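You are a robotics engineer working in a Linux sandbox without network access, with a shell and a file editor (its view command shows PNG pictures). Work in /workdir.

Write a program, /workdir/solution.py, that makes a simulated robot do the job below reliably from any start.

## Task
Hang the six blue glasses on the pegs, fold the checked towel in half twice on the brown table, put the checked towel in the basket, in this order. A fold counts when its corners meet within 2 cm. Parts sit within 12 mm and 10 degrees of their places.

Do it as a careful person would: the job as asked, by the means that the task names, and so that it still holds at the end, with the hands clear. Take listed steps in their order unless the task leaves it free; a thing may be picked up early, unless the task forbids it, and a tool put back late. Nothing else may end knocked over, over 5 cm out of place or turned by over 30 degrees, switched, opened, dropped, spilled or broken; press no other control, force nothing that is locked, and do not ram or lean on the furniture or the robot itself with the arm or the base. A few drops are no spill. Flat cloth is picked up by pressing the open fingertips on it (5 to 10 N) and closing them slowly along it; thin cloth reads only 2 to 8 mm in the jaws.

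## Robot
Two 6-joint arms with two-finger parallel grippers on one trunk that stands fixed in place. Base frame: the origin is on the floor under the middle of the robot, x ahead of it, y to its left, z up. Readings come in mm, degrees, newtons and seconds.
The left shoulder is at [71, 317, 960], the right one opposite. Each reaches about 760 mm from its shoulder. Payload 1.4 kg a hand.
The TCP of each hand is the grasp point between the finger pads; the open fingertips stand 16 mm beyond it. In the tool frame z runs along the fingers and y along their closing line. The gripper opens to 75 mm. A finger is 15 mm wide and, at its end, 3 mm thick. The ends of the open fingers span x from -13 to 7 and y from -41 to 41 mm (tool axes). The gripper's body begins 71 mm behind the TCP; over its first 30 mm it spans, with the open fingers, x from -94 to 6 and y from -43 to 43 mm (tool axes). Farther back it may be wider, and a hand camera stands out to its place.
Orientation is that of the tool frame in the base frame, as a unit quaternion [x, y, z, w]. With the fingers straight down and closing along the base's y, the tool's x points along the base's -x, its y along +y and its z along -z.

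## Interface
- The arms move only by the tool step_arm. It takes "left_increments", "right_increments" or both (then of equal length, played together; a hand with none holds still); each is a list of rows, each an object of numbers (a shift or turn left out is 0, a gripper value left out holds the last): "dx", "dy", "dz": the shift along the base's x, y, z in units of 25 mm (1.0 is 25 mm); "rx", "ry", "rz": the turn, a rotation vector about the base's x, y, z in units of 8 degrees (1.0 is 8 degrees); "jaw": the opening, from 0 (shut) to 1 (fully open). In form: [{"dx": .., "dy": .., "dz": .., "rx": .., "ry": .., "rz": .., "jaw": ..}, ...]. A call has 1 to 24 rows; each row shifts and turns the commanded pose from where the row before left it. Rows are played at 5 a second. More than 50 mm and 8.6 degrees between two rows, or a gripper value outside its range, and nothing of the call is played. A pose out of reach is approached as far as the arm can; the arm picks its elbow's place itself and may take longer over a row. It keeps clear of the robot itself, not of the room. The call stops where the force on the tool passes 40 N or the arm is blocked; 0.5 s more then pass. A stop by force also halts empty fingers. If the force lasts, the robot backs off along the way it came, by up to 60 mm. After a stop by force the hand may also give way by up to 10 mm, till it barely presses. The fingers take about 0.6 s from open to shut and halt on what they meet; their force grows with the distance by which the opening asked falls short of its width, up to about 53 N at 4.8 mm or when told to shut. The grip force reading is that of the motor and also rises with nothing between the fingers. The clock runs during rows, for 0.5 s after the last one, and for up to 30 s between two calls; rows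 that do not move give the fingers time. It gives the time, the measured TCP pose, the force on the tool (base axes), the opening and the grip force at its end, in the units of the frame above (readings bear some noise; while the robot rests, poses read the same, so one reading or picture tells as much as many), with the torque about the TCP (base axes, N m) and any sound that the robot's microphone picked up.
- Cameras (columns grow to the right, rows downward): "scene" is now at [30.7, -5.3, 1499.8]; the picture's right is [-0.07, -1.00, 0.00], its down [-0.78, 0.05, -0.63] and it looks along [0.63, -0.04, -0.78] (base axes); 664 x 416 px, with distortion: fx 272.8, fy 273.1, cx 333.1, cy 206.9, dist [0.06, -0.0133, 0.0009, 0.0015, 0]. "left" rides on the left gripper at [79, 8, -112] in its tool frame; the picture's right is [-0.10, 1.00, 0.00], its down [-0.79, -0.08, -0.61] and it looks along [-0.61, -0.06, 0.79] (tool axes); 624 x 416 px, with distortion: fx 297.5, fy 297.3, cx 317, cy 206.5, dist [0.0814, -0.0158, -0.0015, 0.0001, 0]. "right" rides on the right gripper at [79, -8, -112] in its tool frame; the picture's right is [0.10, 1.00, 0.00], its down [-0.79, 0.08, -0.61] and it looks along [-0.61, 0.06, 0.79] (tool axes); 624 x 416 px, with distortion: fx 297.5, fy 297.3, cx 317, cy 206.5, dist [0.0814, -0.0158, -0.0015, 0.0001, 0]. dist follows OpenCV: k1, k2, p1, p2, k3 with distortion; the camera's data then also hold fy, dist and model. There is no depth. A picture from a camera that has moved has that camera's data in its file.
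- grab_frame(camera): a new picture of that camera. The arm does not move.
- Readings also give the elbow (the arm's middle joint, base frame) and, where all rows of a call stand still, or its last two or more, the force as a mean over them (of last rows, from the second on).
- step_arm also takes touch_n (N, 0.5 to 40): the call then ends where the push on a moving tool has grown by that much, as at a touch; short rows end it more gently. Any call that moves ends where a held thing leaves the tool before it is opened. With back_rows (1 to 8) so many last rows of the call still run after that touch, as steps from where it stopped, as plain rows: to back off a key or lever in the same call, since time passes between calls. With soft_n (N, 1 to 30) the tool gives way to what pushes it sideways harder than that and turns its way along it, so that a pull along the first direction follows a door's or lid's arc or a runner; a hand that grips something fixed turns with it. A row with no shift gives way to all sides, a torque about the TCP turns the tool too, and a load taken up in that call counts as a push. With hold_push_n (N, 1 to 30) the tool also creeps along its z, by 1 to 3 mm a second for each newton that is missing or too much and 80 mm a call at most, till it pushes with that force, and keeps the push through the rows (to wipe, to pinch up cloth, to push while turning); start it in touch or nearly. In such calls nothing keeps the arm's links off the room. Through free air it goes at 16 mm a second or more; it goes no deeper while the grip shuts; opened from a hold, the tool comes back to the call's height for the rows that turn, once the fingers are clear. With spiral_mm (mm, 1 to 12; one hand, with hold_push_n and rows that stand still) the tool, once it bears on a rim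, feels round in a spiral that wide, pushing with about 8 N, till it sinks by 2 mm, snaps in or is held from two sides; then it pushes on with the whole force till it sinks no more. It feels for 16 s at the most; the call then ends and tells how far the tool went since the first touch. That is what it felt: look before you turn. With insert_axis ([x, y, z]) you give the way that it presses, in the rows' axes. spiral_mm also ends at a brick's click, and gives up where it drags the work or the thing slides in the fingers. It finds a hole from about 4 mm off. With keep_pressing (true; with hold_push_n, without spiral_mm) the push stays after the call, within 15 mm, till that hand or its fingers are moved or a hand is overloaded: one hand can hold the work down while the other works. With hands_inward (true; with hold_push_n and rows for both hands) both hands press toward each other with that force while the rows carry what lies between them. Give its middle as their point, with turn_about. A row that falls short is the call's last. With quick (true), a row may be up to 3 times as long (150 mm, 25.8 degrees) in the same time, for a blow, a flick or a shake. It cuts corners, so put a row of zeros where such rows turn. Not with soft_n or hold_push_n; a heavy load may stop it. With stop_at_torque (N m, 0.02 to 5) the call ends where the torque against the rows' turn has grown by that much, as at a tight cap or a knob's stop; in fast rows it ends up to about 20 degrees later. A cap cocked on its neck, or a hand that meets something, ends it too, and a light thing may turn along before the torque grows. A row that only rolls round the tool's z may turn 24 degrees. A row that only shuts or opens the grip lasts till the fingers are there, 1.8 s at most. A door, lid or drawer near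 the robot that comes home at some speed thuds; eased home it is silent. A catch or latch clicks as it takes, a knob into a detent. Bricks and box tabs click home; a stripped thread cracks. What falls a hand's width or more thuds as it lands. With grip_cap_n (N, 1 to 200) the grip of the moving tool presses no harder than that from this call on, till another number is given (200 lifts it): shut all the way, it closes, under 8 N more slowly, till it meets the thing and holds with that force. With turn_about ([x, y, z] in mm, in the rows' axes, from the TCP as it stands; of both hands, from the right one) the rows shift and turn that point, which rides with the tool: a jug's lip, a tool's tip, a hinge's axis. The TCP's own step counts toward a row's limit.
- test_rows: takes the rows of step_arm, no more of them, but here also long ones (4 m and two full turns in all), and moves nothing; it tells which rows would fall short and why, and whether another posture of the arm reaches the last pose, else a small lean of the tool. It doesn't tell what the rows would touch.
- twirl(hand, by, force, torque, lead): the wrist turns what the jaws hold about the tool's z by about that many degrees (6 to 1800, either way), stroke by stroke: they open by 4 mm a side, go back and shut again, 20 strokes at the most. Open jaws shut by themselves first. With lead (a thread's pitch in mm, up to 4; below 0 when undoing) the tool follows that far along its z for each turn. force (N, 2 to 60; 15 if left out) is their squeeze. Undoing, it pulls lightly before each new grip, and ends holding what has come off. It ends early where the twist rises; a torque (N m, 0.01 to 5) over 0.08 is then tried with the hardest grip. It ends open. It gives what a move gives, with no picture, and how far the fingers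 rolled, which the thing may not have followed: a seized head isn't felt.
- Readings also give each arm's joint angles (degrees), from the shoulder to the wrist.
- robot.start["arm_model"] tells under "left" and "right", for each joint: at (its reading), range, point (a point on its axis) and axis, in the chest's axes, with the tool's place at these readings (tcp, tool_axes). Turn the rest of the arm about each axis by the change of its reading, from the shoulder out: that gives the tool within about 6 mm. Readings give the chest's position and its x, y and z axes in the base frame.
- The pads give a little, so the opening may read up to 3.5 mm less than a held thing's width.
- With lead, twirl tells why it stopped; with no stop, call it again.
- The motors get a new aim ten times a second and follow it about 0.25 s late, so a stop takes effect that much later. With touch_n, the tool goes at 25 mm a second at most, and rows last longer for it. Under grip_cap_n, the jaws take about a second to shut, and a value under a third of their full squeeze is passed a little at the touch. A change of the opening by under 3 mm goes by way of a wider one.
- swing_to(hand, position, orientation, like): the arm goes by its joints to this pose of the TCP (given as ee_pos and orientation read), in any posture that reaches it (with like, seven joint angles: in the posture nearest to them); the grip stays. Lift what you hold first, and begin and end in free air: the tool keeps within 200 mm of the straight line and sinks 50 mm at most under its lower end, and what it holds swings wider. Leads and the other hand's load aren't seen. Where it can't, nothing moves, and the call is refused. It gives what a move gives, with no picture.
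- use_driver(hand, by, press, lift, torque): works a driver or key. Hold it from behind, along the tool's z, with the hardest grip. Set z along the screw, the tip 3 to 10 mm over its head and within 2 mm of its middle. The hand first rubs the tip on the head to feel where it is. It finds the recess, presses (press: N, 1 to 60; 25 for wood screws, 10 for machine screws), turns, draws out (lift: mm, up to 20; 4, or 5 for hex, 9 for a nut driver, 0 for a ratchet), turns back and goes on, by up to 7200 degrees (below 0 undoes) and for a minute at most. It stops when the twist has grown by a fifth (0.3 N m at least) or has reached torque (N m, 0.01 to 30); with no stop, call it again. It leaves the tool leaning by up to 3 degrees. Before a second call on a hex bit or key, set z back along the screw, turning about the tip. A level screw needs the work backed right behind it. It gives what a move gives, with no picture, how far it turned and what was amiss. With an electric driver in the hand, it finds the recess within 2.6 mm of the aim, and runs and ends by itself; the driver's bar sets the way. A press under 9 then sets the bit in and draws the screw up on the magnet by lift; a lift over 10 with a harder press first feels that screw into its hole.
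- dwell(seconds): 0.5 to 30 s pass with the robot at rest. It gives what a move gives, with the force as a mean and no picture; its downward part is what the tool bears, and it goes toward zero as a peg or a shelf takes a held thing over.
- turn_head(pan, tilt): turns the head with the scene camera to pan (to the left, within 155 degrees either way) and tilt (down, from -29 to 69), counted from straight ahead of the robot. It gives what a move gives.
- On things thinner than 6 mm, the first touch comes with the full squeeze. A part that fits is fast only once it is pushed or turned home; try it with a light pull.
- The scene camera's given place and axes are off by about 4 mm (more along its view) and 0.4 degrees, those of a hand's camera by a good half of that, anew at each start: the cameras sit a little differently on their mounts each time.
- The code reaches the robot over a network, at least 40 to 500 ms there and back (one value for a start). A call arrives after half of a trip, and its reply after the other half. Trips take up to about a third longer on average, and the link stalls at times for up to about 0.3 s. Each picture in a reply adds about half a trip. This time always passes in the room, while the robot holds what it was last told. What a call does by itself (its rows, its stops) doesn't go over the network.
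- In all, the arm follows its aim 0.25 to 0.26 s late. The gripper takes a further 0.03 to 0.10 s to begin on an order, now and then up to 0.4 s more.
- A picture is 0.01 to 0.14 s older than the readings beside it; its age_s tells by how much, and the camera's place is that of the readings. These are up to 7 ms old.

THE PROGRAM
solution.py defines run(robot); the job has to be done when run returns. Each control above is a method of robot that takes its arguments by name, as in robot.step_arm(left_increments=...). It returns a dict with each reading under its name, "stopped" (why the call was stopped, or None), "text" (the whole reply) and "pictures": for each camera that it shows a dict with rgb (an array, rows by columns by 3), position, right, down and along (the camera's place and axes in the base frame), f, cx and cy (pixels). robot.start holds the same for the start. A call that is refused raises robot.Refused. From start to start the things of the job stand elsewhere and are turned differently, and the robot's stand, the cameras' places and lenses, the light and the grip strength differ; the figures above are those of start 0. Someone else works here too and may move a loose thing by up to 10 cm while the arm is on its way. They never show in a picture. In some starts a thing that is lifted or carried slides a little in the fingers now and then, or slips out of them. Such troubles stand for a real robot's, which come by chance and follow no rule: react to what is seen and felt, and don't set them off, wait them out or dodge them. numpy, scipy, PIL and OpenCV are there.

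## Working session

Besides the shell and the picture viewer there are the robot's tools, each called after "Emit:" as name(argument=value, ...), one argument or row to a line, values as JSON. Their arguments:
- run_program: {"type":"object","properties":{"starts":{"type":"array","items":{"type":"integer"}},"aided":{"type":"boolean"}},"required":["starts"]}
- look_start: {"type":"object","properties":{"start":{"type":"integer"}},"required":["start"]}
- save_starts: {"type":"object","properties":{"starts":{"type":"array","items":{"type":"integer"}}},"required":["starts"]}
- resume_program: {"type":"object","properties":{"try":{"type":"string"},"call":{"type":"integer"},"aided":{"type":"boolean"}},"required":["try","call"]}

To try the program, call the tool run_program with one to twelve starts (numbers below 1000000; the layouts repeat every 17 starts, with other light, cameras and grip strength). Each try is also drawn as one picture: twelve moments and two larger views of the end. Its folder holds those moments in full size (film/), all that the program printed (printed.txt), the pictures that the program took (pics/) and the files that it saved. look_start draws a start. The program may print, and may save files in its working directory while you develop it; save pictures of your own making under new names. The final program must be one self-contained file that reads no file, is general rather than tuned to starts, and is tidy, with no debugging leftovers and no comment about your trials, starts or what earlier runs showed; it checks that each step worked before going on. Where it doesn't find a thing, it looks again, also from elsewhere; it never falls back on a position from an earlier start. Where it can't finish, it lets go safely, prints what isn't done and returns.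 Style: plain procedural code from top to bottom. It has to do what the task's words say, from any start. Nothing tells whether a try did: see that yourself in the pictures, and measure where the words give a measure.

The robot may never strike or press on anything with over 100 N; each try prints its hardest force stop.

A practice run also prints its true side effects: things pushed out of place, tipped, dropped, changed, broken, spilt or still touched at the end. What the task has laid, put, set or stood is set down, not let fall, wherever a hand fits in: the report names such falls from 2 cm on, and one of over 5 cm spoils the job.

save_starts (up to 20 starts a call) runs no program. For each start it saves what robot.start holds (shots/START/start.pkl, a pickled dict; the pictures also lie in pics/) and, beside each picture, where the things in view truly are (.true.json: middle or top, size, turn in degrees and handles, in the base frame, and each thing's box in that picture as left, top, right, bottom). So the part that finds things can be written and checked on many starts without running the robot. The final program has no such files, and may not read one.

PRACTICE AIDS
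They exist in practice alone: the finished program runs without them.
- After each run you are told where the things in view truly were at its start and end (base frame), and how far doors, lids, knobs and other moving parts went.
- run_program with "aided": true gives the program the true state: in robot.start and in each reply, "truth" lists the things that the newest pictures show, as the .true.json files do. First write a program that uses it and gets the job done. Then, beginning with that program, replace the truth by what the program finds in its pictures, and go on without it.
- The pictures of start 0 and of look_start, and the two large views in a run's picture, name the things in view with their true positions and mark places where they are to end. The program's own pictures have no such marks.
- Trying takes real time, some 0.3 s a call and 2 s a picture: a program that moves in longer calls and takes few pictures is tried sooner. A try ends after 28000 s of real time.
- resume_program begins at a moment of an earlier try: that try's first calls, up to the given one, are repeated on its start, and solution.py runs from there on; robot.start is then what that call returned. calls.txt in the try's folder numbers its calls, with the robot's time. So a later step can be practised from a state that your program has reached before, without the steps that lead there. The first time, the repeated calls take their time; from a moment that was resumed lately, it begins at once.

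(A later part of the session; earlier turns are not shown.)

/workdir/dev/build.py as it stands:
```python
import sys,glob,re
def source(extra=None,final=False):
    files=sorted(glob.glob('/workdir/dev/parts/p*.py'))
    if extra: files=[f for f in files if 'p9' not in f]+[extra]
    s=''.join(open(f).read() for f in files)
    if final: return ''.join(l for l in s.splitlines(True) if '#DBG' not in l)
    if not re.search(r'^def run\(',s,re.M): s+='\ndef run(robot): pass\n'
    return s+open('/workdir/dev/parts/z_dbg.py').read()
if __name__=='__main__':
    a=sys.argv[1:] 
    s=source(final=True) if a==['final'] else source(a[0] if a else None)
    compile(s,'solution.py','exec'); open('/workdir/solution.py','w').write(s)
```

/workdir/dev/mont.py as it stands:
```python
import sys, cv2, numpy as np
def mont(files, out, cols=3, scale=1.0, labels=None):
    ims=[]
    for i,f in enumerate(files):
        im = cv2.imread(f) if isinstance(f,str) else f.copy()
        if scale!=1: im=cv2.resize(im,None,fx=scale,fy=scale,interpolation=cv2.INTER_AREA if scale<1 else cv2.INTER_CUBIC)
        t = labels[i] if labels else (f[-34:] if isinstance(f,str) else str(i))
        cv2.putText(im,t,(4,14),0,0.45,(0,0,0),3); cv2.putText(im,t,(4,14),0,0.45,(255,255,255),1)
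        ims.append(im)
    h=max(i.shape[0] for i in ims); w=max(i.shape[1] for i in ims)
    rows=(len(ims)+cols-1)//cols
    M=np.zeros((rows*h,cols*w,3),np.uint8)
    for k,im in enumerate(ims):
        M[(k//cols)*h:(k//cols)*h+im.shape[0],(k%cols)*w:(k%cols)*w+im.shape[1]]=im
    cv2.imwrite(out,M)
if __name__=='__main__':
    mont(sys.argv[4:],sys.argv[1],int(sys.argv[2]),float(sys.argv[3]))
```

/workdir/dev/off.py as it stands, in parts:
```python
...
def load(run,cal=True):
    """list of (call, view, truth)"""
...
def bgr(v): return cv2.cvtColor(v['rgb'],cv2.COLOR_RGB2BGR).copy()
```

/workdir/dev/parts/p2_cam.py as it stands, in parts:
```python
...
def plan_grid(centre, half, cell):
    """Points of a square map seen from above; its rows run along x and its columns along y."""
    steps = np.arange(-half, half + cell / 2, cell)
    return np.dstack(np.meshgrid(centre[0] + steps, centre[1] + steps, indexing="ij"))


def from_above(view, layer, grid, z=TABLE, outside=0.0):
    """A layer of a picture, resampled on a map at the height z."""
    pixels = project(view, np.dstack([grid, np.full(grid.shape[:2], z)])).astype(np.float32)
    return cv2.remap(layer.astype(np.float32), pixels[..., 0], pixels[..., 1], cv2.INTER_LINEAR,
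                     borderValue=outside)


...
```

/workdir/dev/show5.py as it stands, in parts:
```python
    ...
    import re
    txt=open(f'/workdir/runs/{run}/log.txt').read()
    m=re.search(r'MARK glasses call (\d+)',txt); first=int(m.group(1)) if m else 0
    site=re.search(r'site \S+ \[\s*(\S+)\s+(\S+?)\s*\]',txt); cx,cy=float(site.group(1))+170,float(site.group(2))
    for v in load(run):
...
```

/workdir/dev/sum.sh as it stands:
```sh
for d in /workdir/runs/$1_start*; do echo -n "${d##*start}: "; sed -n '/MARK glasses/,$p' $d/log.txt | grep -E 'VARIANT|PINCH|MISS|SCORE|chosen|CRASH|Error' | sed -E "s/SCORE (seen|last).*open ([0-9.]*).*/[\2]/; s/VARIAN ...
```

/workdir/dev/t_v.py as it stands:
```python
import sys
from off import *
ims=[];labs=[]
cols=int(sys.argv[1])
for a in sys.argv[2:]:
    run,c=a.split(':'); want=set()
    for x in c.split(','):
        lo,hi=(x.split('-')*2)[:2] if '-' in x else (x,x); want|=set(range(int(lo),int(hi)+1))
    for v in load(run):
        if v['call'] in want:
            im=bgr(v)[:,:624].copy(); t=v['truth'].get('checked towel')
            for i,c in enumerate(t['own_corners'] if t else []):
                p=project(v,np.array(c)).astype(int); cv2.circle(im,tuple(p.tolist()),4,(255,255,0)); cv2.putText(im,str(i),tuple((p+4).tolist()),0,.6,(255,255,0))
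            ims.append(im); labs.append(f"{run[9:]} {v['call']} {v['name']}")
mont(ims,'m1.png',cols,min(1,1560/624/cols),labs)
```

Emit:
run_program(
  starts=[102,103,104,106,108,109,110,111,113,115,116,118],
  aided=true,
)

```text
start 102: the program ran to its end; ended at 354 s after 177 calls; force stops 0; side effects: none; picture: runs/013_start102/film.png
truly, at the start (base frame, mm): 
truly, at the end (base frame, mm):

start 103: the program ran to its end; ended at 353 s after 167 calls; force stops 0; side effects: none; picture: runs/013_start103/film.png
truly, at the start (base frame, mm): 
truly, at the end (base frame, mm): 
the towel does not lie open

start 104: the program ran to its end; ended at 319 s after 143 calls; force stops 0; side effects: none; picture: runs/013_start104/film.png
truly, at the start (base frame, mm): 
truly, at the end (base frame, mm): 
the towel does not lie open

start 106: the program ran to its end; ended at 361 s after 165 calls; force stops 0; side effects: none; picture: runs/013_start106/film.png
truly, at the start (base frame, mm): blue glass middle [458.0, 374.0, 801.0], turned -97.0 degrees; blue glass middle [447.0, 286.0, 801.0], turned -97.0 degrees; blue glass middle [437.0, 199.0, 801.0], turned -97.0 degrees; blue glass middle [368.0, 384.0, 801.0], turned -97.0 degrees; blue glass middle [358.0, 297.0, 801.0], turned -97.0 degrees; blue glass middle [347.0, 210.0, 801.0], turned -97.0 degrees; checked towel middle [471.0, -32.0, 774.0], its own corners [[460.0, -11.0, 751.0], [474.0, -127.0, 763.0], [480.0, -36.0, 813.0], [459.0, 106.0, 751.0]], 21% lying open; towel basket top [440.0, -409.0, 754.0], turned -89.0 degrees; draining tray middle [403.0, 292.0, 755.0], turned -97.0 degrees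; basket middle [440.0, -409.0, 775.0], turned -89.0 degrees
truly, at the end (base frame, mm): blue glass middle [458.0, 374.0, 801.0], turned -97.0 degrees; blue glass middle [447.0, 286.0, 801.0], turned -97.0 degrees; blue glass middle [437.0, 199.0, 801.0], turned -97.0 degrees; blue glass middle [368.0, 384.0, 801.0], turned -97.0 degrees; blue glass middle [358.0, 297.0, 801.0], turned -97.0 degrees; blue glass middle [347.0, 210.0, 801.0], turned -97.0 degrees; checked towel middle [587.0, -59.0, 764.0], its own corners [[564.0, -138.0, 751.0], [599.0, -128.0, 774.0], [563.0, 77.0, 753.0], [462.0, -88.0, 756.0]], 30% lying open; brown table top [646.0, -293.0, 750.0], turned -90.0 degrees; towel basket top [440.0, -409.0, 754.0], turned -89.0 degrees; basket middle [440.0, -409.0, 775.0], turned -89.0 degrees; draining tray middle [403.0, 292.0, 755.0], turned -97.0 degrees; glass stand middle [600.0, 310.0, 787.0], turned -90.0 degrees
the towel does not lie open

start 108: the program ran to its end; ended at 360 s after 163 calls; force stops 0; side effects: none; picture: runs/013_start108/film.png
truly, at the start (base frame, mm): 
truly, at the end (base frame, mm): 
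the towel does not lie open

start 109: the program ran to its end; ended at 332 s after 177 calls; force stops 0; side effects: none; picture: runs/013_start109/film.png
truly, at the start (base frame, mm): 
truly, at the end (base frame, mm):

start 110: the program ran to its end; ended at 393 s after 195 calls; force stops 0; side effects: none; picture: runs/013_start110/film.png
truly, at the start (base frame, mm): 
truly, at the end (base frame, mm): blue glass middle [408.0, 581.0, 801.0], turned -95.0 degrees; blue glass middle [400.0, 493.0, 801.0], turned -95.0 degrees; blue glass middle [400.0, 410.0, 801.0], turned -94.0 degrees; blue glass middle [319.0, 589.0, 801.0], turned -95.0 degrees; blue glass middle [311.0, 502.0, 801.0], turned -95.0 degrees; blue glass middle [302.0, 414.0, 801.0], turned -95.0 degrees; checked towel middle [431.0, 132.0, 754.0], its own corners [[498.0, 311.0, 751.0], [503.0, -31.0, 754.0], [496.0, -35.0, 753.0], [507.0, 304.0, 752.0]], 48% lying open; brown table top [595.0, -94.0, 750.0], turned -90.0 degrees; towel basket top [389.0, -245.0, 754.0], turned -90.0 degrees; draining tray middle [355.0, 498.0, 755.0], turned -95.0 degrees; basket middle [389.0, -245.0, 775.0], turned -90.0 degrees; tumbler middle [560.0, -475.0, 796.0], turned -90.0 degrees; glass stand middle [550.0, 510.0, 787.0], turned -90.0 degrees; tumbler middle [572.0, -568.0, 796.0], turned -90.0 degrees

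start 111: the program ran to its end; ended at 298 s after 146 calls; force stops 0; side effects: none; picture: runs/013_start111/film.png
truly, at the start (base frame, mm): 
truly, at the end (base frame, mm): 
the towel does not lie open

start 113: the program ran to its end; ended at 244 s after 111 calls; force stops 0; side effects: none; picture: runs/013_start113/film.png
truly, at the start (base frame, mm): 
truly, at the end (base frame, mm):

start 115: the program ran to its end; ended at 260 s after 144 calls; force stops 0; side effects: none; picture: runs/013_start115/film.png
truly, at the start (base frame, mm): 
truly, at the end (base frame, mm): blue glass middle [500.0, 398.0, 801.0], turned -90.0 degrees; blue glass middle [500.0, 310.0, 801.0], turned -90.0 degrees; blue glass middle [500.0, 225.0, 801.0], turned -90.0 degrees; blue glass middle [410.0, 398.0, 801.0], turned -90.0 degrees; blue glass middle [410.0, 310.0, 801.0], turned -90.0 degrees; blue glass middle [410.0, 222.0, 801.0], turned -90.0 degrees; checked towel middle [477.0, -52.0, 754.0], its own corners [[429.0, 137.0, 751.0], [435.0, -232.0, 751.0], [424.0, -235.0, 751.0], [391.0, 110.0, 751.0]], 47% lying open; brown table top [696.0, -293.0, 750.0], turned -90.0 degrees; towel basket top [512.0, -413.0, 754.0], turned -77.0 degrees; draining tray middle [455.0, 310.0, 755.0], turned -90.0 degrees; basket middle [512.0, -413.0, 775.0], turned -77.0 degrees

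start 116: the program ran to its end; ended at 303 s after 156 calls; force stops 0; side effects: none; picture: runs/013_start116/film.png
truly, at the start (base frame, mm): 
truly, at the end (base frame, mm): 
the towel does not lie open

start 118: the program ran to its end; ended at 319 s after 156 calls; force stops 1, the hardest at 40 N; side effects: none; picture: runs/013_start118/film.png
truly, at the start (base frame, mm): 
truly, at the end (base frame, mm): blue glass middle [452.0, 415.0, 801.0], turned -89.0 degrees; blue glass middle [453.0, 328.0, 801.0], turned -89.0 degrees; blue glass middle [480.0, 244.0, 784.0], turned -175.0 degrees; blue glass middle [362.0, 414.0, 801.0], turned -89.0 degrees; blue glass middle [363.0, 327.0, 801.0], turned -89.0 degrees; blue glass middle [364.0, 239.0, 801.0], turned -89.0 degrees; checked towel middle [495.0, 21.0, 755.0], its own corners [[345.0, 190.0, 758.0], [432.0, -140.0, 778.0], [605.0, -107.0, 755.0], [569.0, 148.0, 751.0]], 80% lying open; brown table top [645.0, -244.0, 750.0], turned -90.0 degrees; towel basket top [492.0, -385.0, 754.0], turned -115.0 degrees; draining tray middle [408.0, 327.0, 755.0], turned -89.0 degrees; basket middle [492.0, -385.0, 775.0], turned -115.0 degrees; glass stand middle [600.0, 360.0, 787.0], turned -90.0 degrees
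the towel does not lie open
```

```bash
cd /workdir/dev; sh sum.sh 013; grep -h TEST ../runs/013_*/log.txt
```

```text
102: 0 30 36 2 brush 0 m72 {L2.8, R2.8} m293 {L2.2, R2.5} m420 {L2.5, R2.0} m458 {L2.5, R2.0} fold1 middles 40 away 0 {L2.5, R2.5} {L2.2} {R0.0} {R2.2} 
103: 0 30 42 -6 brush 1 m72 {L2.6, R6.3} m228 {L2.6, R2.0} m236 {L2.6, R2.6} m296 {L2.6, R2.0} m292 {L2.6, R2.3} {L3.6} m94 {L3.6, R2.6} 
104: 0 30 42 2 brush 0 m73 {L2.5, R3.1} m260 {L2.3, R1.8} m296 {L8.5, R1.8} MISS the arms are in each other's way m295 {L2.3, R2.9} {R3.1} m104 {L4.5, R3.9} m176 {L3.0, R1.8} 
106: 0 30 42 -6 brush 1 [0.21] m73 {L2.3, R2.5} [0.59] m359 {L2.9, R2.5} [0.6] m442 {L2.1, R1.7} [0.43] m277 {L2.1, R1.9} [0.63] {L4.2} [0.31] m261 {L5.5, R2.5} [0.27] m214 {L2.1, R3.8} [0.3] 
108: 1 28 36 2 brush 1 m73 {L2.6, R2.3} m288 {L2.3, R3.0} m187 {L2.3, R3.6} m190 {L2.3, R2.6} m105 {L3.3, R3.3} {R2.6} m98 {L3.3, R4.0} 
109: 1 28 42 -6 brush 1 m72 {L2.1, R2.1} m350 {L2.1, R2.9} m456 {L2.3, R2.6} m461 {L2.1, R0.0} MISS the fingers did not catch the towel fold1 middles 40 away 1 {L2.6, R1.8} {L7.8} {L2.1} {R8.6} {R6.8} 
110: 0 30 36 2 brush 1 m72 {L2.2, R2.5} m296 {L2.5, R1.8} m268 {L2.2, R1.4} m405 {L2.2, R1.8} m440 {L1.8, R1.8} fold1 middles 30 away 0 {L2.2, R1.4} fold1 03 23 12 27 01 378 32 373 02 390 13 360 open 0.5 top 766.0 {L2.2} {L3.6} {R3.2} 
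111: 1 28 42 2 brush 0 m73 {L2.4, R5.6} m105 {L2.2, R2.8} m101 {L3.6, R3.2} m96 {L4.0, R5.4} {L0.0} MISS the fingers did not catch the towel m101 {L3.0, R3.4} m99 {L7.6, R2.2} 
113: 0 30 36 -6 brush 1 m72 {L2.3, R3.0} m101 {L2.5, R2.3} m309 {L1.8, R2.3} m407 {L2.5, R2.1} fold1 middles 40 away 1 MISS no room 
115: 0 30 36 -6 brush 1 m73 {L2.8, R2.8} m396 {L2.1, R2.1} fold1 middles 40 away 1 {L2.8, R2.4} {L1.4} {R3.1} {R3.5} 
116: 0 30 42 2 brush 1 m73 {L2.2, R3.2} m220 {L2.6, R0.0} MISS the fingers did not catch the towel m190 {L2.6, R2.2} m189 {L3.2, R2.6} m339 {L2.9, R2.6} m237 {L2.6, R3.2} m316 {L2.2, R1.9} MISS the arms are in each other's way 
118: 1 28 36 2 brush 0 m72 {L2.5, R4.3} m104 {L0.0, R2.2} MISS the fingers did not catch the towel m104 {L2.5, R2.2} m278 {L1.9, R2.5} m355 {L3.1, R1.6} m348 {L2.5, R2.2} [0.81] m265 MISS  9 (left hand): the force on the tool passed its limit at 40 N (the readings are from after the stop) [0.8] 
TEST inset 6 open 40 press 7 roll 5 slide 0 along False tilt 0 e -7.73 -> w 0.0
TEST inset -8 open 44 press 12 roll 5 slide 1 along False tilt 0 e -4.54 -> w 2.2
TEST inset 6 open 40 press 7 roll 5 slide 0 along False tilt 0 e -8.49 -> w 0.0
TEST inset 6 open 65 press 7 roll 5 slide 0 along False tilt 22 e -9.17 -> w 2.2
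TEST inset -8 open 44 press 7 roll 0 slide 1 along False tilt 0 e -5.6 -> w 7.8
TEST inset -8 open 44 press 12 roll 0 slide 1 along False tilt 0 e -12.0 -> w 2.1
TEST inset -8 open 44 press 7 roll 0 slide 0 along False tilt 0 e -4.79 -> w 8.6
TEST inset -8 open 60 press 7 roll 0 slide 0 along False tilt 0 e 0.4 -> w 6.8
TEST inset -8 open 44 press 12 roll 5 slide 0 along False tilt 0 e -3.81 -> w 2.2
TEST inset -8 open 44 press 7 roll 0 slide 1 along False tilt 0 e -7.01 -> w 3.6
TEST inset 6 open 40 press 15 roll 0 slide 1 along False tilt 22 e -7.58 -> w 3.2
TEST inset -8 open 44 press 12 roll 10 slide 0 along False tilt 0 e -4.5 -> w 1.4
TEST inset 6 open 40 press 15 roll 5 slide 0 along False tilt 0 e -6.41 -> w 0.0
TEST inset -8 open 44 press 12 roll 0 slide 0 along False tilt 0 e -6.09 -> w 3.1
TEST inset -8 open 60 press 12 roll 0 slide 0 along False tilt 0 e -5.5 -> w 3.5
```

```bash
cd /workdir/dev; cat > show6.py <<'EOF'
import sys,re
from off import *
# show6.py run ... : one row per run, the judged top views, with the places that were pinched next
rows=[]
scale=float(sys.argv[1])
for run in sys.argv[2:]:
    txt=open(f'/workdir/runs/{run}/log.txt').read()
    first=int(re.search(r'MARK glasses call (\d+)',txt).group(1))
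    site=re.search(r'site \S+ \[\s*(\S+)\s+(\S+?)\s*\]',txt); cx,cy=float(site.group(1))+160,float(site.group(2))
    row=[]
    for v in load(run):
        m=re.search(r'\[%d\] look scene[^\n]*\nbasket(.*?)(?=look scene|\Z)'%v['call'],txt,re.S)
        if v['name']=='scene' and v['call']>first and m:
            g=plan_grid((cx,cy),230,scale); im=from_above(v,bgr(v),g,752).astype(np.uint8)[::-1,::-1].copy()
            px=lambda q:tuple((len(g)-1-(np.array(q[:2])-g[0,0])/scale)[::-1].astype(int).tolist())
            for a,b in re.findall(r'middle \[(.*?)\] \[(.*?)\]',m.group(1)):
                cv2.circle(im,px(np.fromstring(a,sep=' ')+np.fromstring(b,sep=' ')),4,(0,255,0),-1)
            cv2.putText(im,f"{run[9:]} {v['call']}",(2,12),0,.45,(255,255,255)); row.append(im)
    rows.append(row)
n=max(map(len,rows))
cv2.imwrite('m1.png',np.vstack([np.hstack(r+[r[0]*0]*(n-len(r))) for r in rows]))
EOF
python3 show6.py 2.2 013_start103 013_start104 013_start106 013_start108 013_start111 013_start116 013_start118
```

```text
(no output)
```

View /workdir/dev/m1.png

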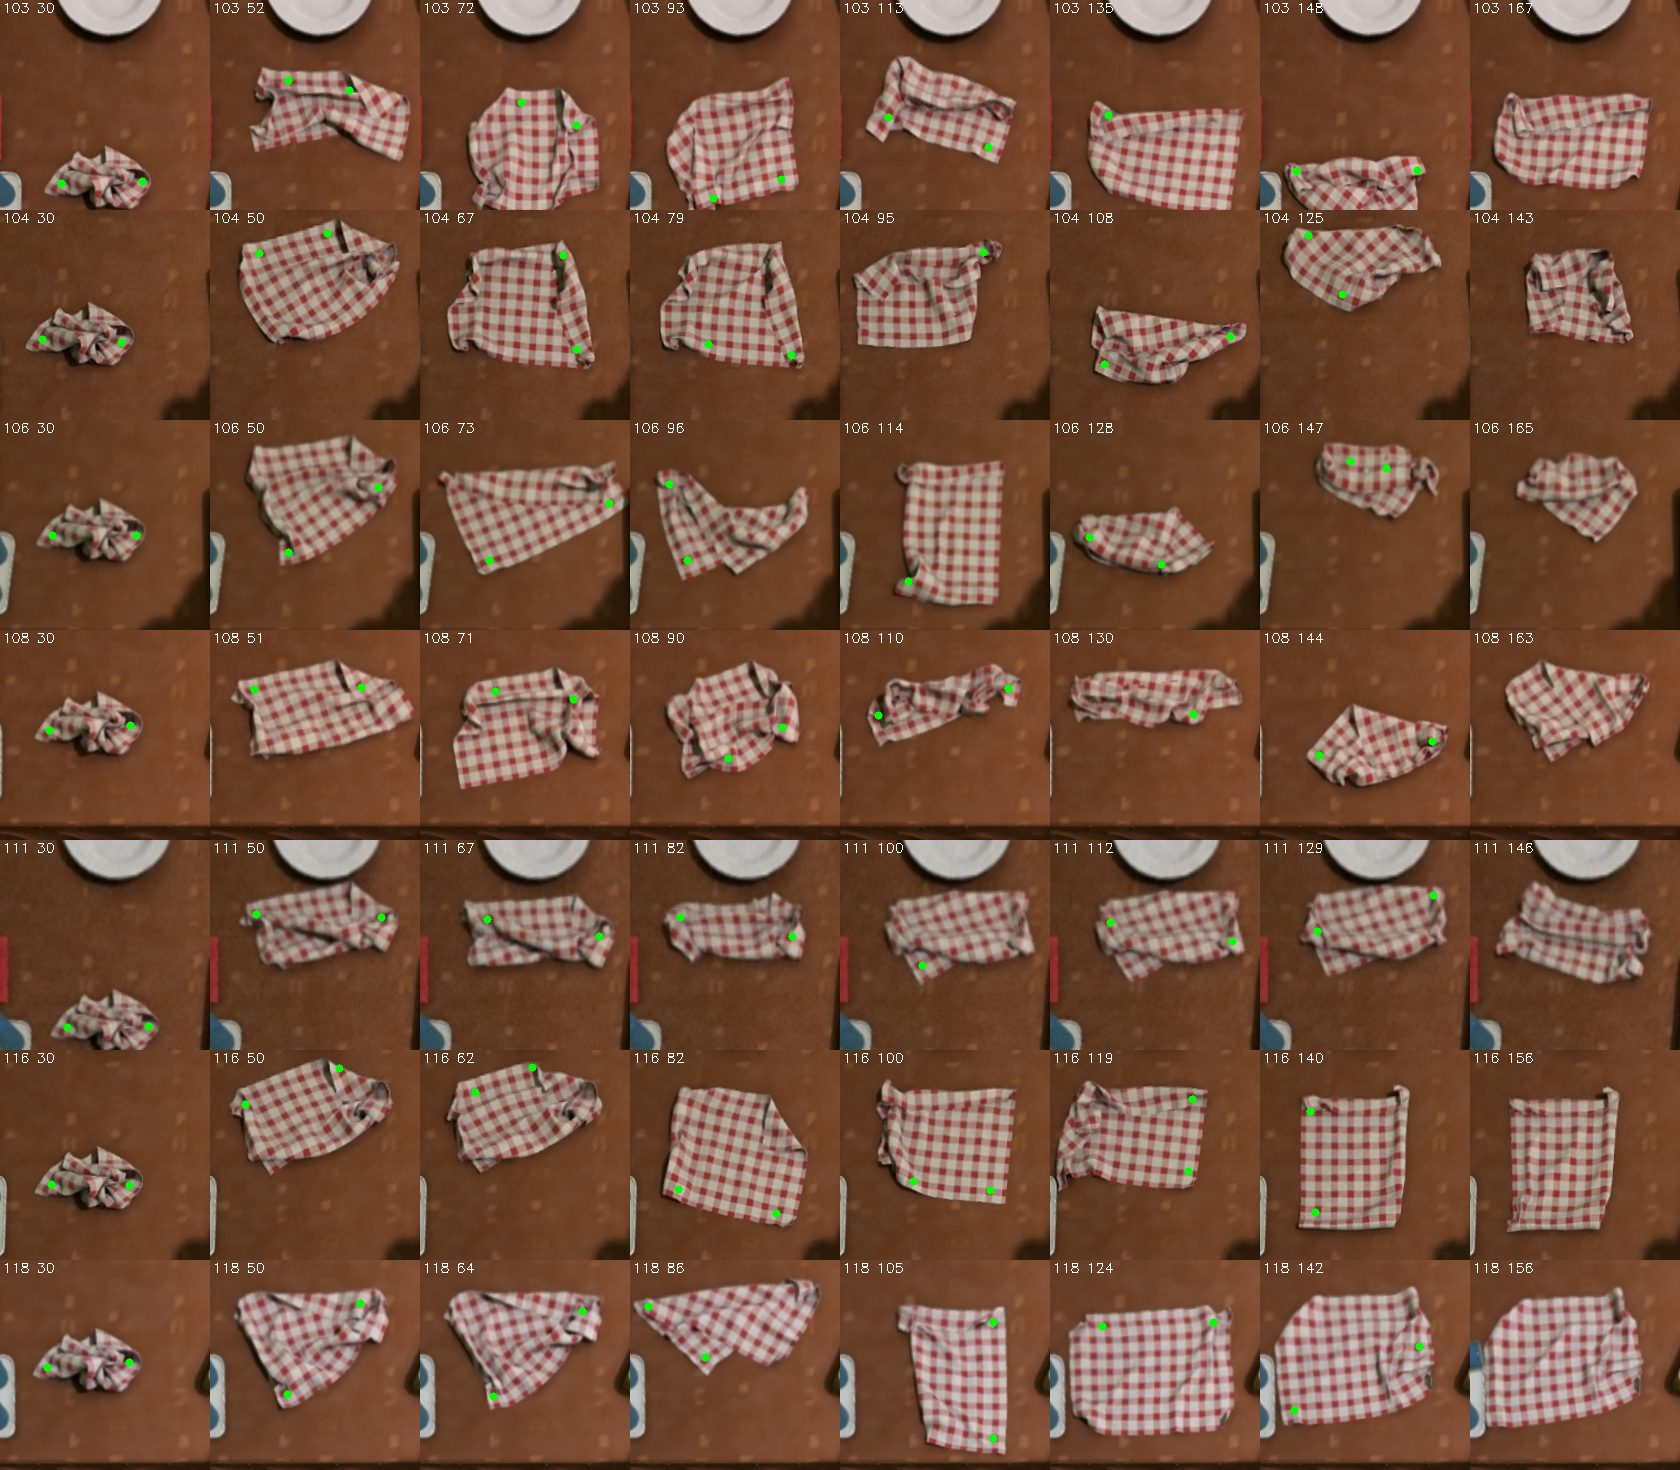

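```bash
cd /workdir/dev; python3 show6.py 2.0 013_start102 013_start109 013_start110 013_start113 013_start115
```

```text
(no output)
```

View /workdir/dev/m1.png

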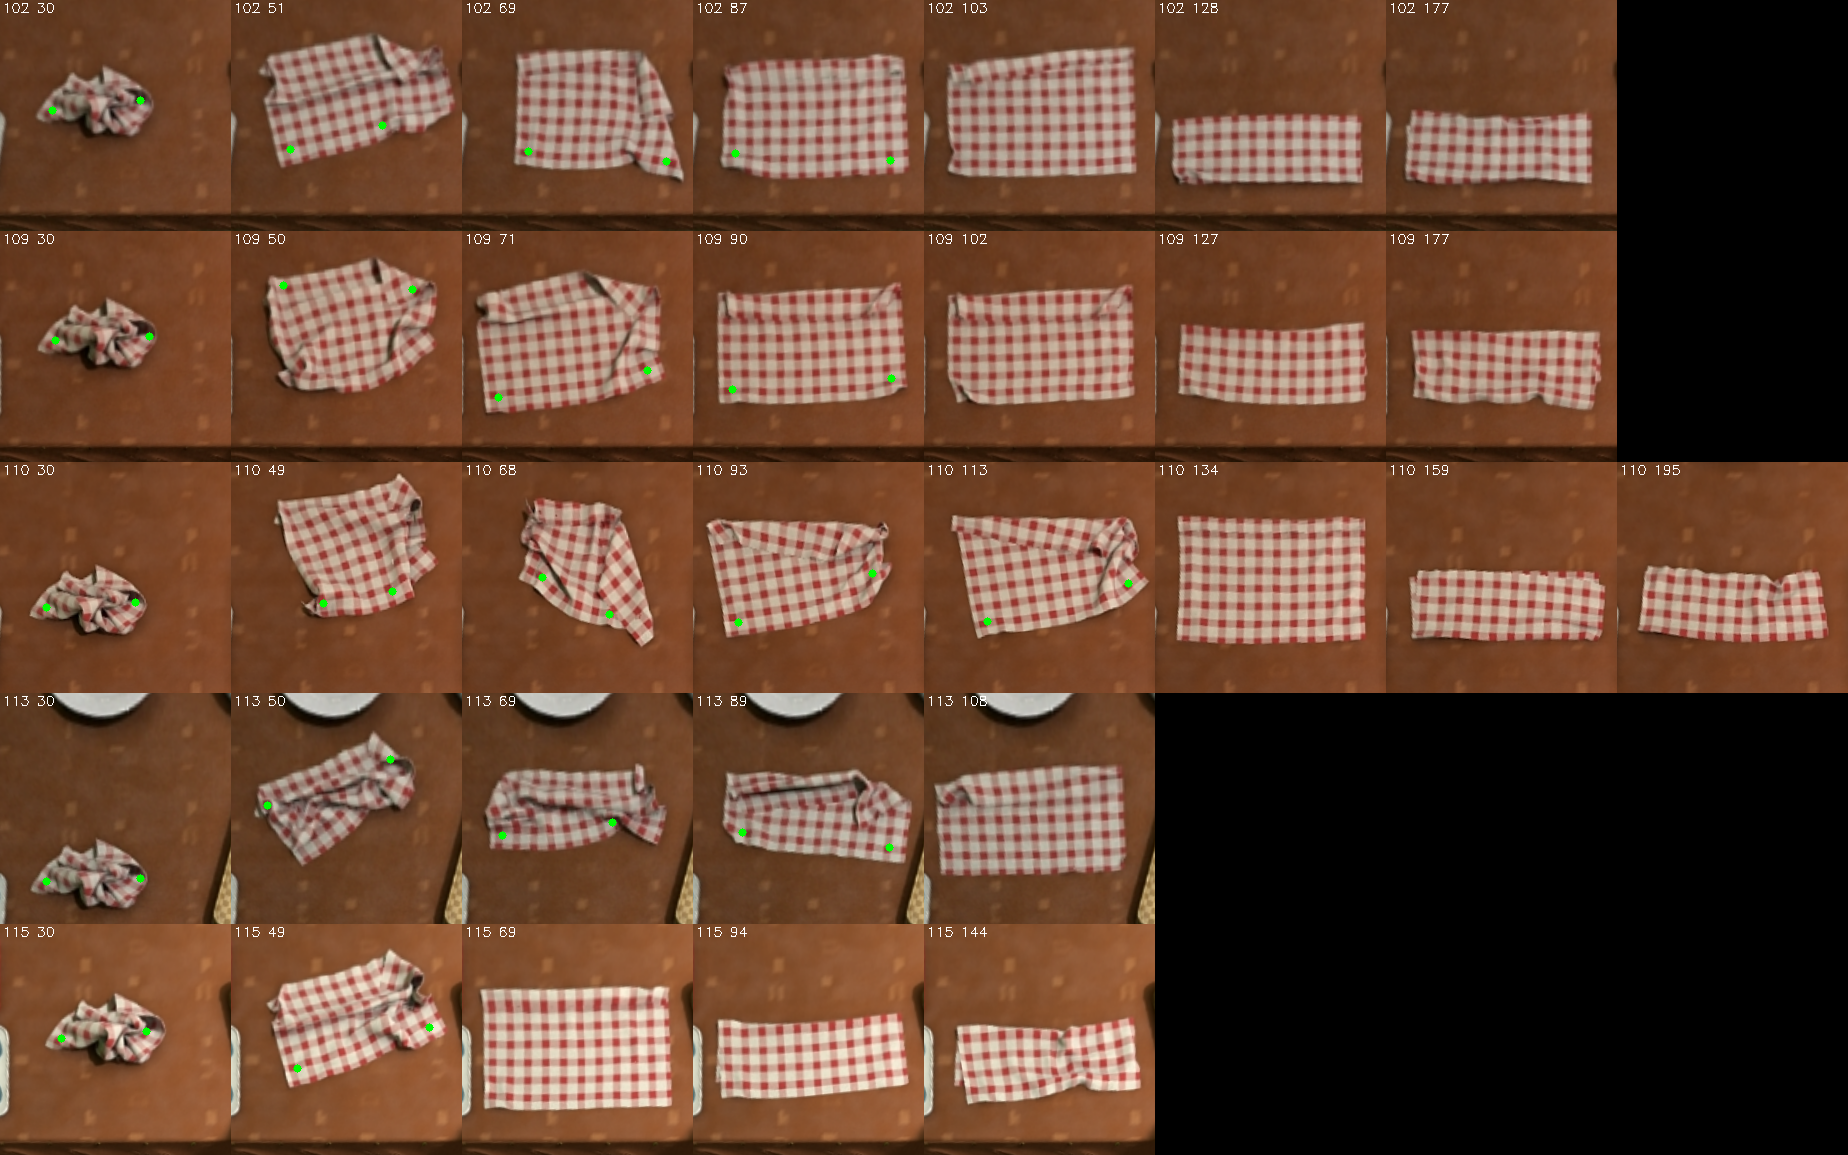

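```bash
cd /workdir/dev; for s in 109 110 115; do grep -A1 TEST ../runs/013_start$s/log.txt | grep -o '\[[0-9]*\] look' | tr -d '[]look' | tr '\n' ' '; echo; done; python3 - <<'EOF'
import re,subprocess
a=[]
for s in (109,110,115):
    t=open(f'/workdir/runs/013_start{s}/log.txt').read()
    c=re.findall(r'TEST[^\n]*\n\s*\[(\d+)\] look',t); a.append(f'013_start{s}:'+','.join(c))
subprocess.run(['python3','t_v.py','4']+a)
EOF
```

```text
136  148  160  172  
167  178  190  
102  114  128  139  
```

View /workdir/dev/m1.png

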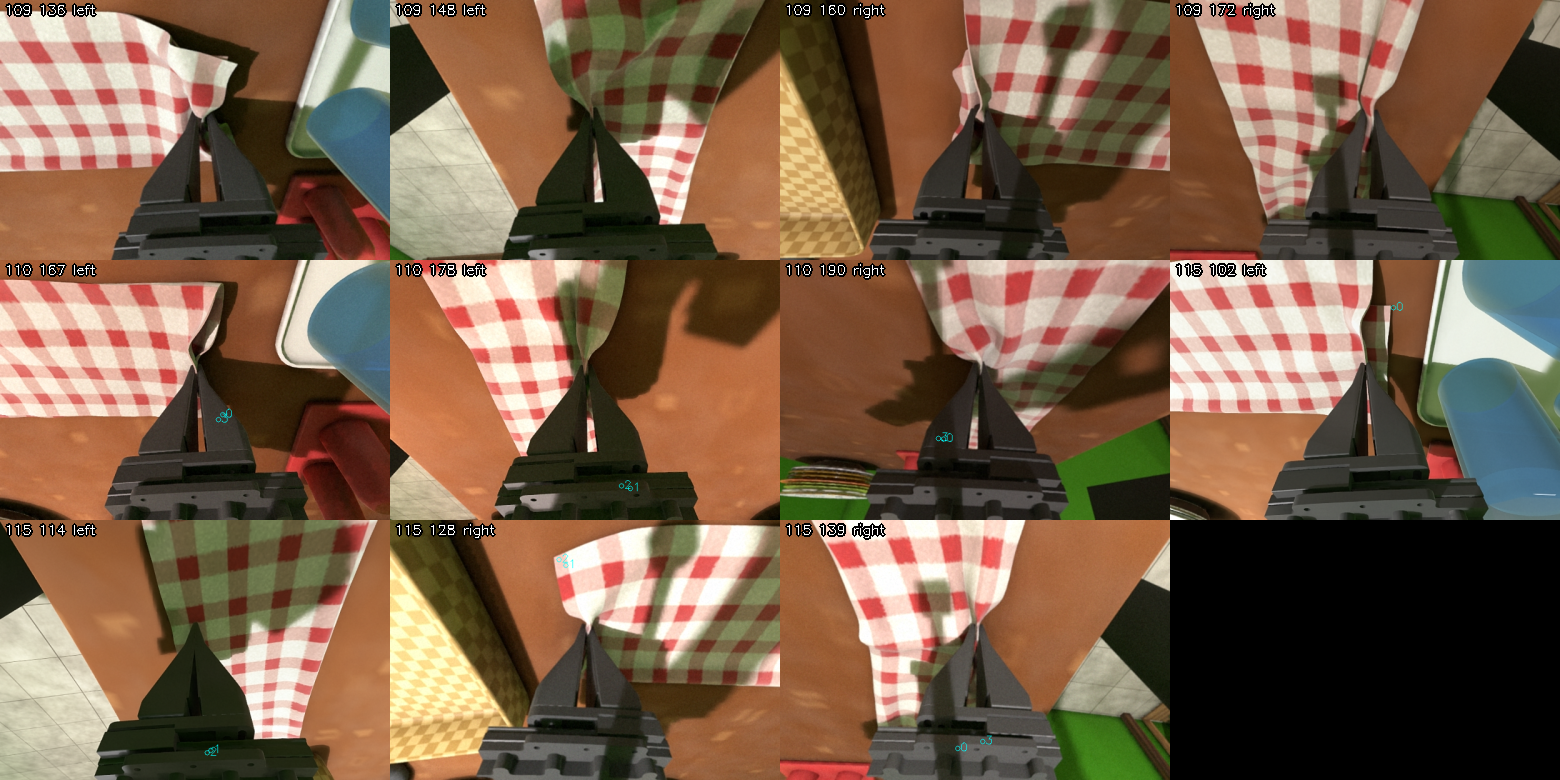

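```bash
cd /workdir/dev; for s in 102 109 110 115 113 106; do echo == $s; sed -n '/MARK glasses/,/MARK open/p' ../runs/013_start$s/log.txt | grep -E '^(TRY|lift|stretch|PINCH)' | awk '/^TRY/{printf "%s %s/%s ",$2,$4,$6} /^PINCH/{printf "| "; f=1} /^lift/{if(f){sub("lift: ","");printf "%s ",$0;f=0}} /^stretch/{s=$2" "$3; last=1; next} {if(last){printf "", s}} /^stretch/{}' | sed 's/left /\nleft /g' | cut -c1-130; echo; grep -B1 '^basket' ../runs/013_start$s/log.txt >/dev/null; grep '^stretch' ../runs/013_start$s/log.txt | awk '$3>11{printf "%d ",$2-$3}'; echo; done; grep -E 'SCORE|strip|pairs' ../runs/013_start11[05]/log.txt | grep -E 'fold1|strip'; grep -E 'look' ../runs/013_start11[05]/log.txt | grep -E '\[(9[0-4]|15[5-9])\]'
```

```text
== 102

left 0.0/5.0 right 0.0/30.0 | span 185 swing -6.78 twists [16. -7.] kept 1 lean 0 
left 15.0/0.0 right -15.0/22.0 | span 192.37 swing -15.77 twists [-76.  85.] kept 1 lean 0 
left 15.0/0.0 right 0.0/0.0 | span 278.5 swing 3.91 twists [-81.  85.] kept 1 lean 0 
left -15.0/0.0 right -15.0/0.0 | span 297.91 swing 6.15 twists [64. 83.] kept 1 lean 0 

311 201 305 312 
== 109

left 0.0/10.0 right 0.0/15.0 | span 185 swing -1.98 twists [ 26. -13.] kept 1 lean 0 
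left 0.0/30.0 right 0.0/30.0 | span 226.35 swing 1.64 twists [-33.  31.] kept 1 lean 0 
left -15.0/0.0 right 0.0/0.0 | span 257.74 swing -11.31 twists [ 17. -35.] kept 1 lean 0 
left -15.0/0.0 right 0.0/0.0 | 

307 282 299 
== 110

left 0.0/0.0 right 0.0/15.0 | span 185 swing -2.92 twists [21. -3.] kept 1 lean 0 
left 15.0/22.0 right -15.0/10.0 | span 143.77 swing -9.63 twists [-89.  87.] kept 1 lean 14 
left -15.0/0.0 right 0.0/22.0 | span 136.27 swing 28.05 twists [63. 90.] kept 1 lean 14 
left 15.0/0.0 right 15.0/10.0 | span 266.03 swing -21.27 twists [-87. -36.] kept 1 lean 0 
left 15.0/0.0 right 15.0/0.0 | span 276.73 swing -17.15 twists [-82. -53.] kept 1 lean 0 

256 145 312 304 328 
== 115

left -15.0/10.0 right 0.0/10.0 | span 185 swing -2.8 twists [ 7. 22.] kept 1 lean 0 
left 0.0/0.0 right 15.0/5.0 | span 265.59 swing -15.85 twists [-90. -65.] kept 1 lean 0 

267 321 
== 113

left 0.0/0.0 right 0.0/15.0 | span 185 swing 8.08 twists [25. -4.] kept 1 lean 0 
left -15.0/10.0 right -15.0/50.0 | span 254.88 swing -21.07 twists [-3.  0.] kept 1 lean 0 
left 15.0/0.0 right -60.0/30.0 | span 213.54 swing 0.27 twists [-80.  50.] kept 1 lean 0 
left -15.0/0.0 right 0.0/10.0 | span 284.66 swing 10.59 twists [70. 90.] kept 1 lean 0 

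304 271 257 311 
== 106

left -15.0/0.0 right 0.0/0.0 | span 185 swing -2.28 twists [ 13. -10.] kept 1 lean 0 
left 0.0/0.0 right 15.0/10.0 | span 227.55 swing -36.47 twists [-90. -56.] kept 1 lean 0 
left 0.0/0.0 right 0.0/15.0 | span 283.15 swing -27.04 twists [-90. -82.] kept 1 lean 0 
left -15.0/22.0 right 0.0/38.0 | span 159.22 swing 75.89 twists [65. 90.] kept 1 lean 14 
left -15.0/0.0 | span 149.63 swing 16.25 twists [38. 90.] kept 1 lean 14 
left -15.0/0.0 right 0.0/22.0 | span 149.04 swing 17.86 twists [39. 90.] kept 1 lean 14 
left 45.0/50.0 right -30.0/45.0 | span 69.24 swing 7.29 twists [-45.  73.] kept 1 lean 28 

304 343 174 176 81 
../runs/013_start110/log.txt:SCORE fold1 t 319.7 03 23 12 27 01 378 32 373 02 390 13 360 open 0.5 top 766.0
../runs/013_start110/log.txt:strip 393.24 143.54 0.95
../runs/013_start115/log.txt:strip 387.03 165.9 0.89
../runs/013_start110/log.txt:   [93] look scene
../runs/013_start110/log.txt:   [156] look left [[485, 320, 751], [494, -58, 759], [471, -70, 751], [499, 302, 751]] 0.5 766.0
../runs/013_start110/log.txt:   [157] look right [[485, 320, 751], [494, -58, 759], [471, -70, 751], [499, 302, 751]] 0.5 766.0
../runs/013_start110/log.txt:   [159] look scene [[485, 320, 751], [494, -58, 759], [471, -70, 751], [499, 302, 751]] 0.5 766.0
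../runs/013_start115/log.txt:   [91] look left
../runs/013_start115/log.txt:   [92] look right
../runs/013_start115/log.txt:   [94] look scene
```

```bash
cd /workdir/dev; python3 - <<'EOF'
import pickle,glob
for d in sorted(glob.glob('/workdir/runs/01[13]_start*')):
    try: L=pickle.load(open(d+'/log.pkl','rb'))
    except Exception as e: continue
    s=''.join((e['kw'].get('camera','0')[0].upper() if e['r'].get('truth') else '.') for e in L if e['name'] in('grab_frame','start'))
    print(d[-12:],s)
EOF
ls ../runs/013_start102; head -c 600 ../runs/013_start102/calls.txt
```

```text
/011_start68 ......................LSLLSLLSLLSLSLLSLLSSLRSLRSLRSLRSLRSRSLRSLR
/011_start69 ......................LSLLSLLSLLSLLSLLSSLRSLSLRSLSLRSLRSLRSL
/011_start70 ......................LSLLSLLSLLSLLSLLSSLRSLRSLRSLSLRSLRSRSLR
/011_start72 0SLRLRLRLRLRLRLRLRSLLLLSLLSLLSLLSLLSLLSSLRSLRSLRSLRSLRSLRSLRSLRLRLRSLRLRSRRSRRRSRRRRSRRRSRRS
/011_start74 ......................LSLSLLSLLSLLSLLSLLSSLRSLRSLRSLSLRSLRSLSLR
/011_start75 ......................LSLLSLLSLLSLLSSSSSSSSSSSSLRSLRSLRSLRSLRSLRSRSLR
/011_start77 ......................LSLLSLLSLLSLLSLSLLSSLRSRSLRSLSLSLRSLSLR
/011_start78 0SLRLRLRLRLRLRLRLRSLLLLSLLSLLSLLSLLSLLSSLRSLRSLRSLSLRSLRSLRSL
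/011_start79 ......................LSLLSLLSLLSLLSLLSSLRSLSLRSLSLSLRSLRSLR
/011_start81 ......................LSLLSLLSLLSLLSLLSSLRSLRSLRSLRSLSLRSLRSL
/011_start82 ......................LSLLSLLSLSLLSLLSLLSSLRSLRSLRSRSLRSLRSRSR
/011_start84 ......................LSLLSLLSLLSLLSLLSSLRSLRSLRSLRSLRSLRSRSLR
013_start102 .....................................................
013_start103 ........................................
013_start104 ........................................
013_start106 0SLRLRLRLRLRLRLRLRSSLRSLRSLRSLRSLSLRSLRS
013_start108 ........................................
013_start109 .....................................................
013_start110 ..........................................LRLRSLLLLRRS
013_start111 ........................................
013_start113 ................................
013_start115 .......................................LLLRRRRS
013_start116 .........................................
013_start118 .....................................SLRS
calls.txt
film
film.png
log.pkl
log.txt
mark_folded.pkl
mark_glasses.pkl
mark_open.pkl
pics
printed.txt
solution.py
1 3.1 s step_arm
2 4.5 s turn_head
3 4.7 s grab_frame
4 9.0 s step_arm
5 9.3 s grab_frame
6 9.7 s grab_frame
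7 11.8 s step_arm
8 12.0 s grab_frame
9 12.3 s grab_frame
10 14.6 s step_arm
11 14.9 s grab_frame
12 15.2 s grab_frame
13 18.1 s step_arm
14 18.4 s grab_frame
15 18.8 s grab_frame
16 21.1 s step_arm
17 21.3 s grab_frame
18 21.7 s grab_frame
19 23.8 s step_arm
20 24.0 s grab_frame
21 24.4 s grab_frame
22 27.9 s step_arm
23 28.1 s grab_frame
24 28.5 s grab_frame
25 31.6 s step_arm
26 31.8 s grab_frame
27 32.2 s grab_frame
28 40.0 s step_arm
29 40.2 s grab_frame
30 41.4 s grab_frame
31 47.
```

```bash
cd /workdir/dev; sed -n '/^def hand_gap/,$p' parts/p3_glass.py | head -190; grep -n '^def ' parts/p3_glass.py
```

```text
def hand_gap(pose, opening, posts):
    """The gap between a hand and upright posts (x, y, radius, top)."""
    balls = [(x, side * (opening + thick) / 2, z, thick / 2) for side in (-1, 1) for x in (-14, -2)
             for z, thick in ((0, 3), (-15, 8), (-30, 14), (-50, 23))]
    balls += [(x, y, -100, 16) for x in (-85, -45, -10) for y in (-45, 0, 45)]
    balls = np.array(balls + [(40, 0, -150, 22), (*CAMERA, 26), (0, 0, -150, 45)], float)
    centres, posts = pose[0] + balls[:, :3] @ pose[1].T, np.array(list(posts) + [(0, 0, 2000, TABLE - 20)])
    beside = np.linalg.norm(centres[:, None, :2] - posts[:, :2], axis=2) - posts[:, 2]
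    above = centres[:, 2:] - posts[:, 3]
    gaps = np.where((beside > 0) & (above > 0), np.hypot(beside, above), np.maximum(beside, above))
    return (gaps - balls[:, 3:]).min()


def best_axes(foot, tilt, opening, posts):
    """The roomiest way to hold a glass at foot with this tilt: its merit and the tool's axes."""
    ways = []
    for yaw in (0, -10, 10, -20, 20, -32, 32, -45, 45, -60, 60):
        R = tool(bearing("left", foot) + yaw, tilt)
        ways.append((min(hand_gap(glass_pose(foot, R), opening, posts), 16) - abs(yaw) / 12, R))
    for merit, R in sorted(ways, key=lambda way: -way[0]):
        if all(reaches("left", glass_pose(at(foot, z), R)) for z in (CARRY, foot[2])):
            return merit, R
    return -100.0, None


def plan_carry(loose, taken):
    """Which glass goes on which peg next, and the tool's axes at either end."""
    places, plans = pegs(bot.stand), []
    outer = np.sign(bearing("left", bot.stand))
    peg = max(set(range(6)) - set(taken), key=lambda i: 4 * places[i][0] + outer * places[i][1])

    def posts(glass):
        return ([(*foot[:2], 25, foot[2] + 95) for foot in loose + list(places[taken]) if foot is not glass]
                + [(*places[i][:2], 17, PLATE + 69) for i in range(6) if i != peg])

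    tilts = [tilt for tilt in range(5, 66, 5) if best_axes(places[peg], tilt, JAW_AT_STAND, [])[1] is not None]
    for tilt, glass in itertools.product(tilts[:5], loose):
        room, pick = best_axes(glass, tilt, JAW_AT_TRAY, posts(glass))
        more_room, put = best_axes(places[peg], tilt, JAW_AT_STAND, posts(glass))
        if pick is not None and put is not None:
            merit = min(room, more_room) + (room + more_room) / 4 - abs(tilt - 10) / 5 - glass[0] / 30 + outer * glass[1] / 60
            plans.append((merit, glass, peg, pick, put))
            if merit >= max(plan[0] for plan in plans): best = (room, more_room, tilt, peg, glass)  #DBG
    if not plans:
        raise Trouble("a glass or its peg is out of reach")
    dbg("plan", *best)  #DBG
    return max(plans, key=lambda plan: plan[0])[1:]


def measure_stand():
    """The stand's place as the left hand's own camera sees it."""
    seen, found = bot.stands[-1], []
    azimuth = bearing("left", seen)
    for back, height, tilt in ((135, 905, 28), (75, 895, 38)):
        go("left", leaned("left", at(seen[:2] - back * toward(azimuth), height), tool(azimuth, tilt)),
           jaw=FULL_JAW, step=44, rest=2)
        view = look("left")
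        x, share = fit(view, evidence(view)[1], lambda x: [points + UP * x[3] for points in stand_solids(x)],
                       np.r_[seen, 0], (8, 8, 1.5, 3))
        dbg("stand", x - np.r_[seen, 0], share)  #DBG
        found += [x[:3]] if share > 0.3 else []
    if not found:
        raise Miss("the stand is not where it was")
    return np.mean(found, axis=0)


def pick_glass(glass, R, others):
    """Look at the glass from close by, grip it and lift it. Gives the place it stood at."""
    outward = at(toward(heading(R[:, 1]) - 90), 0)
    go("left", leaned("left", at(glass, 915) - 25 * outward, tool(heading(outward), 12)),
       jaw=JAW_AT_TRAY, step=44, rest=2)
    view = look("left")
    blue = evidence(view)[0]
    others = [fit_glass(view, blue, foot, [glass] + others[:i] + others[i + 1:], 5)[0]
              if dist(foot, glass) < 140 else foot for i, foot in enumerate(others)]
    foot, share = fit_glass(view, blue, glass, others)
    dbg("glass", glass, foot - glass, share)  #DBG
    if share < 0.6 or dist(foot, glass) > 18:
        raise Miss("the glass is not where it was")
    pose = glass_pose(foot, R)
    go("left", raised(pose, 70), raised(pose, 45), step=25)
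    go("left", pose, step=14, rest=2)
    if lag("left")[2] > 10:
        raise Miss("the fingers met something beside the glass")
    settle(["left"], within=7, tries=1)
    set_jaws({"left": 0}, rows=5)
    if not 43 < width("left") < 58:
        raise Miss("the glass is not in the fingers")
    tip, axes = where("left")
    bot.held = (foot - tip) @ axes
    go("left", raised(pose, 25), step=10)
    go("left", raised(pose, CARRY - foot[2] + 4), step=25)
    return foot


def see_held_glass(view, blue, R, others):
    """Where the held glass's foot is, in the tool frame; the glass stood upright at the axes R."""
    tip, axes = where("left")
    seen_through = [(0.98 * radius, height) for radius, height in GLASS]

    def placed(x):
        upright, pitch, across = axes @ R.T, turn(axes[:, 1] * x[3]), axes[:, 1]
        shift = np.cross(across, upright[:, 2]) * x[0] + across * x[1] + upright[:, 2] * x[2]
        return tip + axes @ HOLD + pitch @ axes @ (bot.held - HOLD) + shift, pitch @ upright

    layer = np.where(paint(view, [solid(foot, GLASS) for foot in others]) > 0, np.minimum(blue, 0), blue)
    x, share = fit(view, layer, lambda x: [solid(placed(x)[0], seen_through, placed(x)[1])],
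                   np.zeros(4), (4, 2, 5, 4))
    dbg("held", x, share)  #DBG
    return (placed(x)[0] - tip) @ axes


def lower_glass(place, R):
    """Set the held glass down at a place and leave it. Tells whether it got all the way down."""
    def pose(height):
        return at(place, height) - R @ bot.held, R

    go("left", pose(CARRY), pose(PLATE + 86), step=18, rest=2)
    settle(["left"], within=6, tries=1)
    for height in (PLATE + 45, place[2] - 3):
        go("left", pose(height), step=12, rest=2)
        if lag("left")[2] > 14:
            go("left", pose(CARRY), step=18)
            return False
    set_jaws({"left": JAW_AT_STAND}, rows=4)
    go("left", pose(place[2] + 30), step=12)
    go("left", pose(place[2] + 85), step=25)
    return True


def put_glass(peg, R, others):
    """Check the grip and the stand from close by, and let the held glass down over a peg."""
    outward, place = at(toward(heading(R[:, 1]) - 90), 0), pegs(bot.stand)[peg]
    go("left", (at(place, CARRY + 4) - 50 * outward - R @ bot.held, R), step=28, rest=2)
    view = look("left")
    blue, red = evidence(view)
    bot.held = see_held_glass(view, blue, R, others)
    under = red[paint(view, stand_solids(bot.stand)) > 0]
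    dbg("stand agrees", under.sum() / (np.abs(under).sum() + 1500))  #DBG
    return under.sum() > -0.25 * (np.abs(under).sum() + 1500) and lower_glass(place, R)


def hang_one_glass():
    """Hang the next glass. Tells whether all of them hang already."""
    park(["left"])
    loose, taken = glass_scene(look("scene"))
    if len(taken) == 6:
        return True
    if not loose:
        raise Miss("a glass is missing")
    if bot.stand is None:
        bot.stand = measure_stand()
    if bot.tray_seen is None:
        bot.tray_seen = np.mean(loose, axis=0)[:2]
    glass, peg, pick, put = plan_carry(loose, taken)
    others = [foot for foot in loose if foot is not glass] + list(pegs(bot.stand)[taken])
    foot = pick_glass(glass, pick, others)
    if not put_glass(peg, put, others):
        dbg("PUT BACK")  #DBG
        bot.stand = None
        lower_glass(foot, pick)
    return False


def hang_glasses():
    bot.stands, bot.tray, bot.tray_seen = [], None, None
    for _ in range(16):
        try:
            if hang_one_glass():
                return
        except Miss as miss:
            dbg("MISS", miss)  #DBG
            set_jaws({"left": JAW_AT_TRAY})
    raise Trouble("not all glasses hang on their pegs")
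11:def solid(foot, profile, axes=np.eye(3)):
15:def on_stand(stand, points):
20:def pegs(stand):
24:def stand_solids(stand):
29:def paint(view, solids):
43:def evidence(view):
52:def fit(view, layer, solids_of, guess, spread):
70:def fit_glass(view, blue, guess, others, spread=10):
77:def find_stand(view, red):
86:def find_glasses(view, blue, known):
104:def glass_scene(view):
133:def glass_pose(foot, R):
137:def hand_gap(pose, opening, posts):
150:def best_axes(foot, tilt, opening, posts):
162:def plan_carry(loose, taken):
186:def measure_stand():
203:def pick_glass(glass, R, others):
232:def see_held_glass(view, blue, R, others):
249:def lower_glass(place, R):
267:def put_glass(peg, R, others):
279:def hang_one_glass():
301:def hang_glasses():
```

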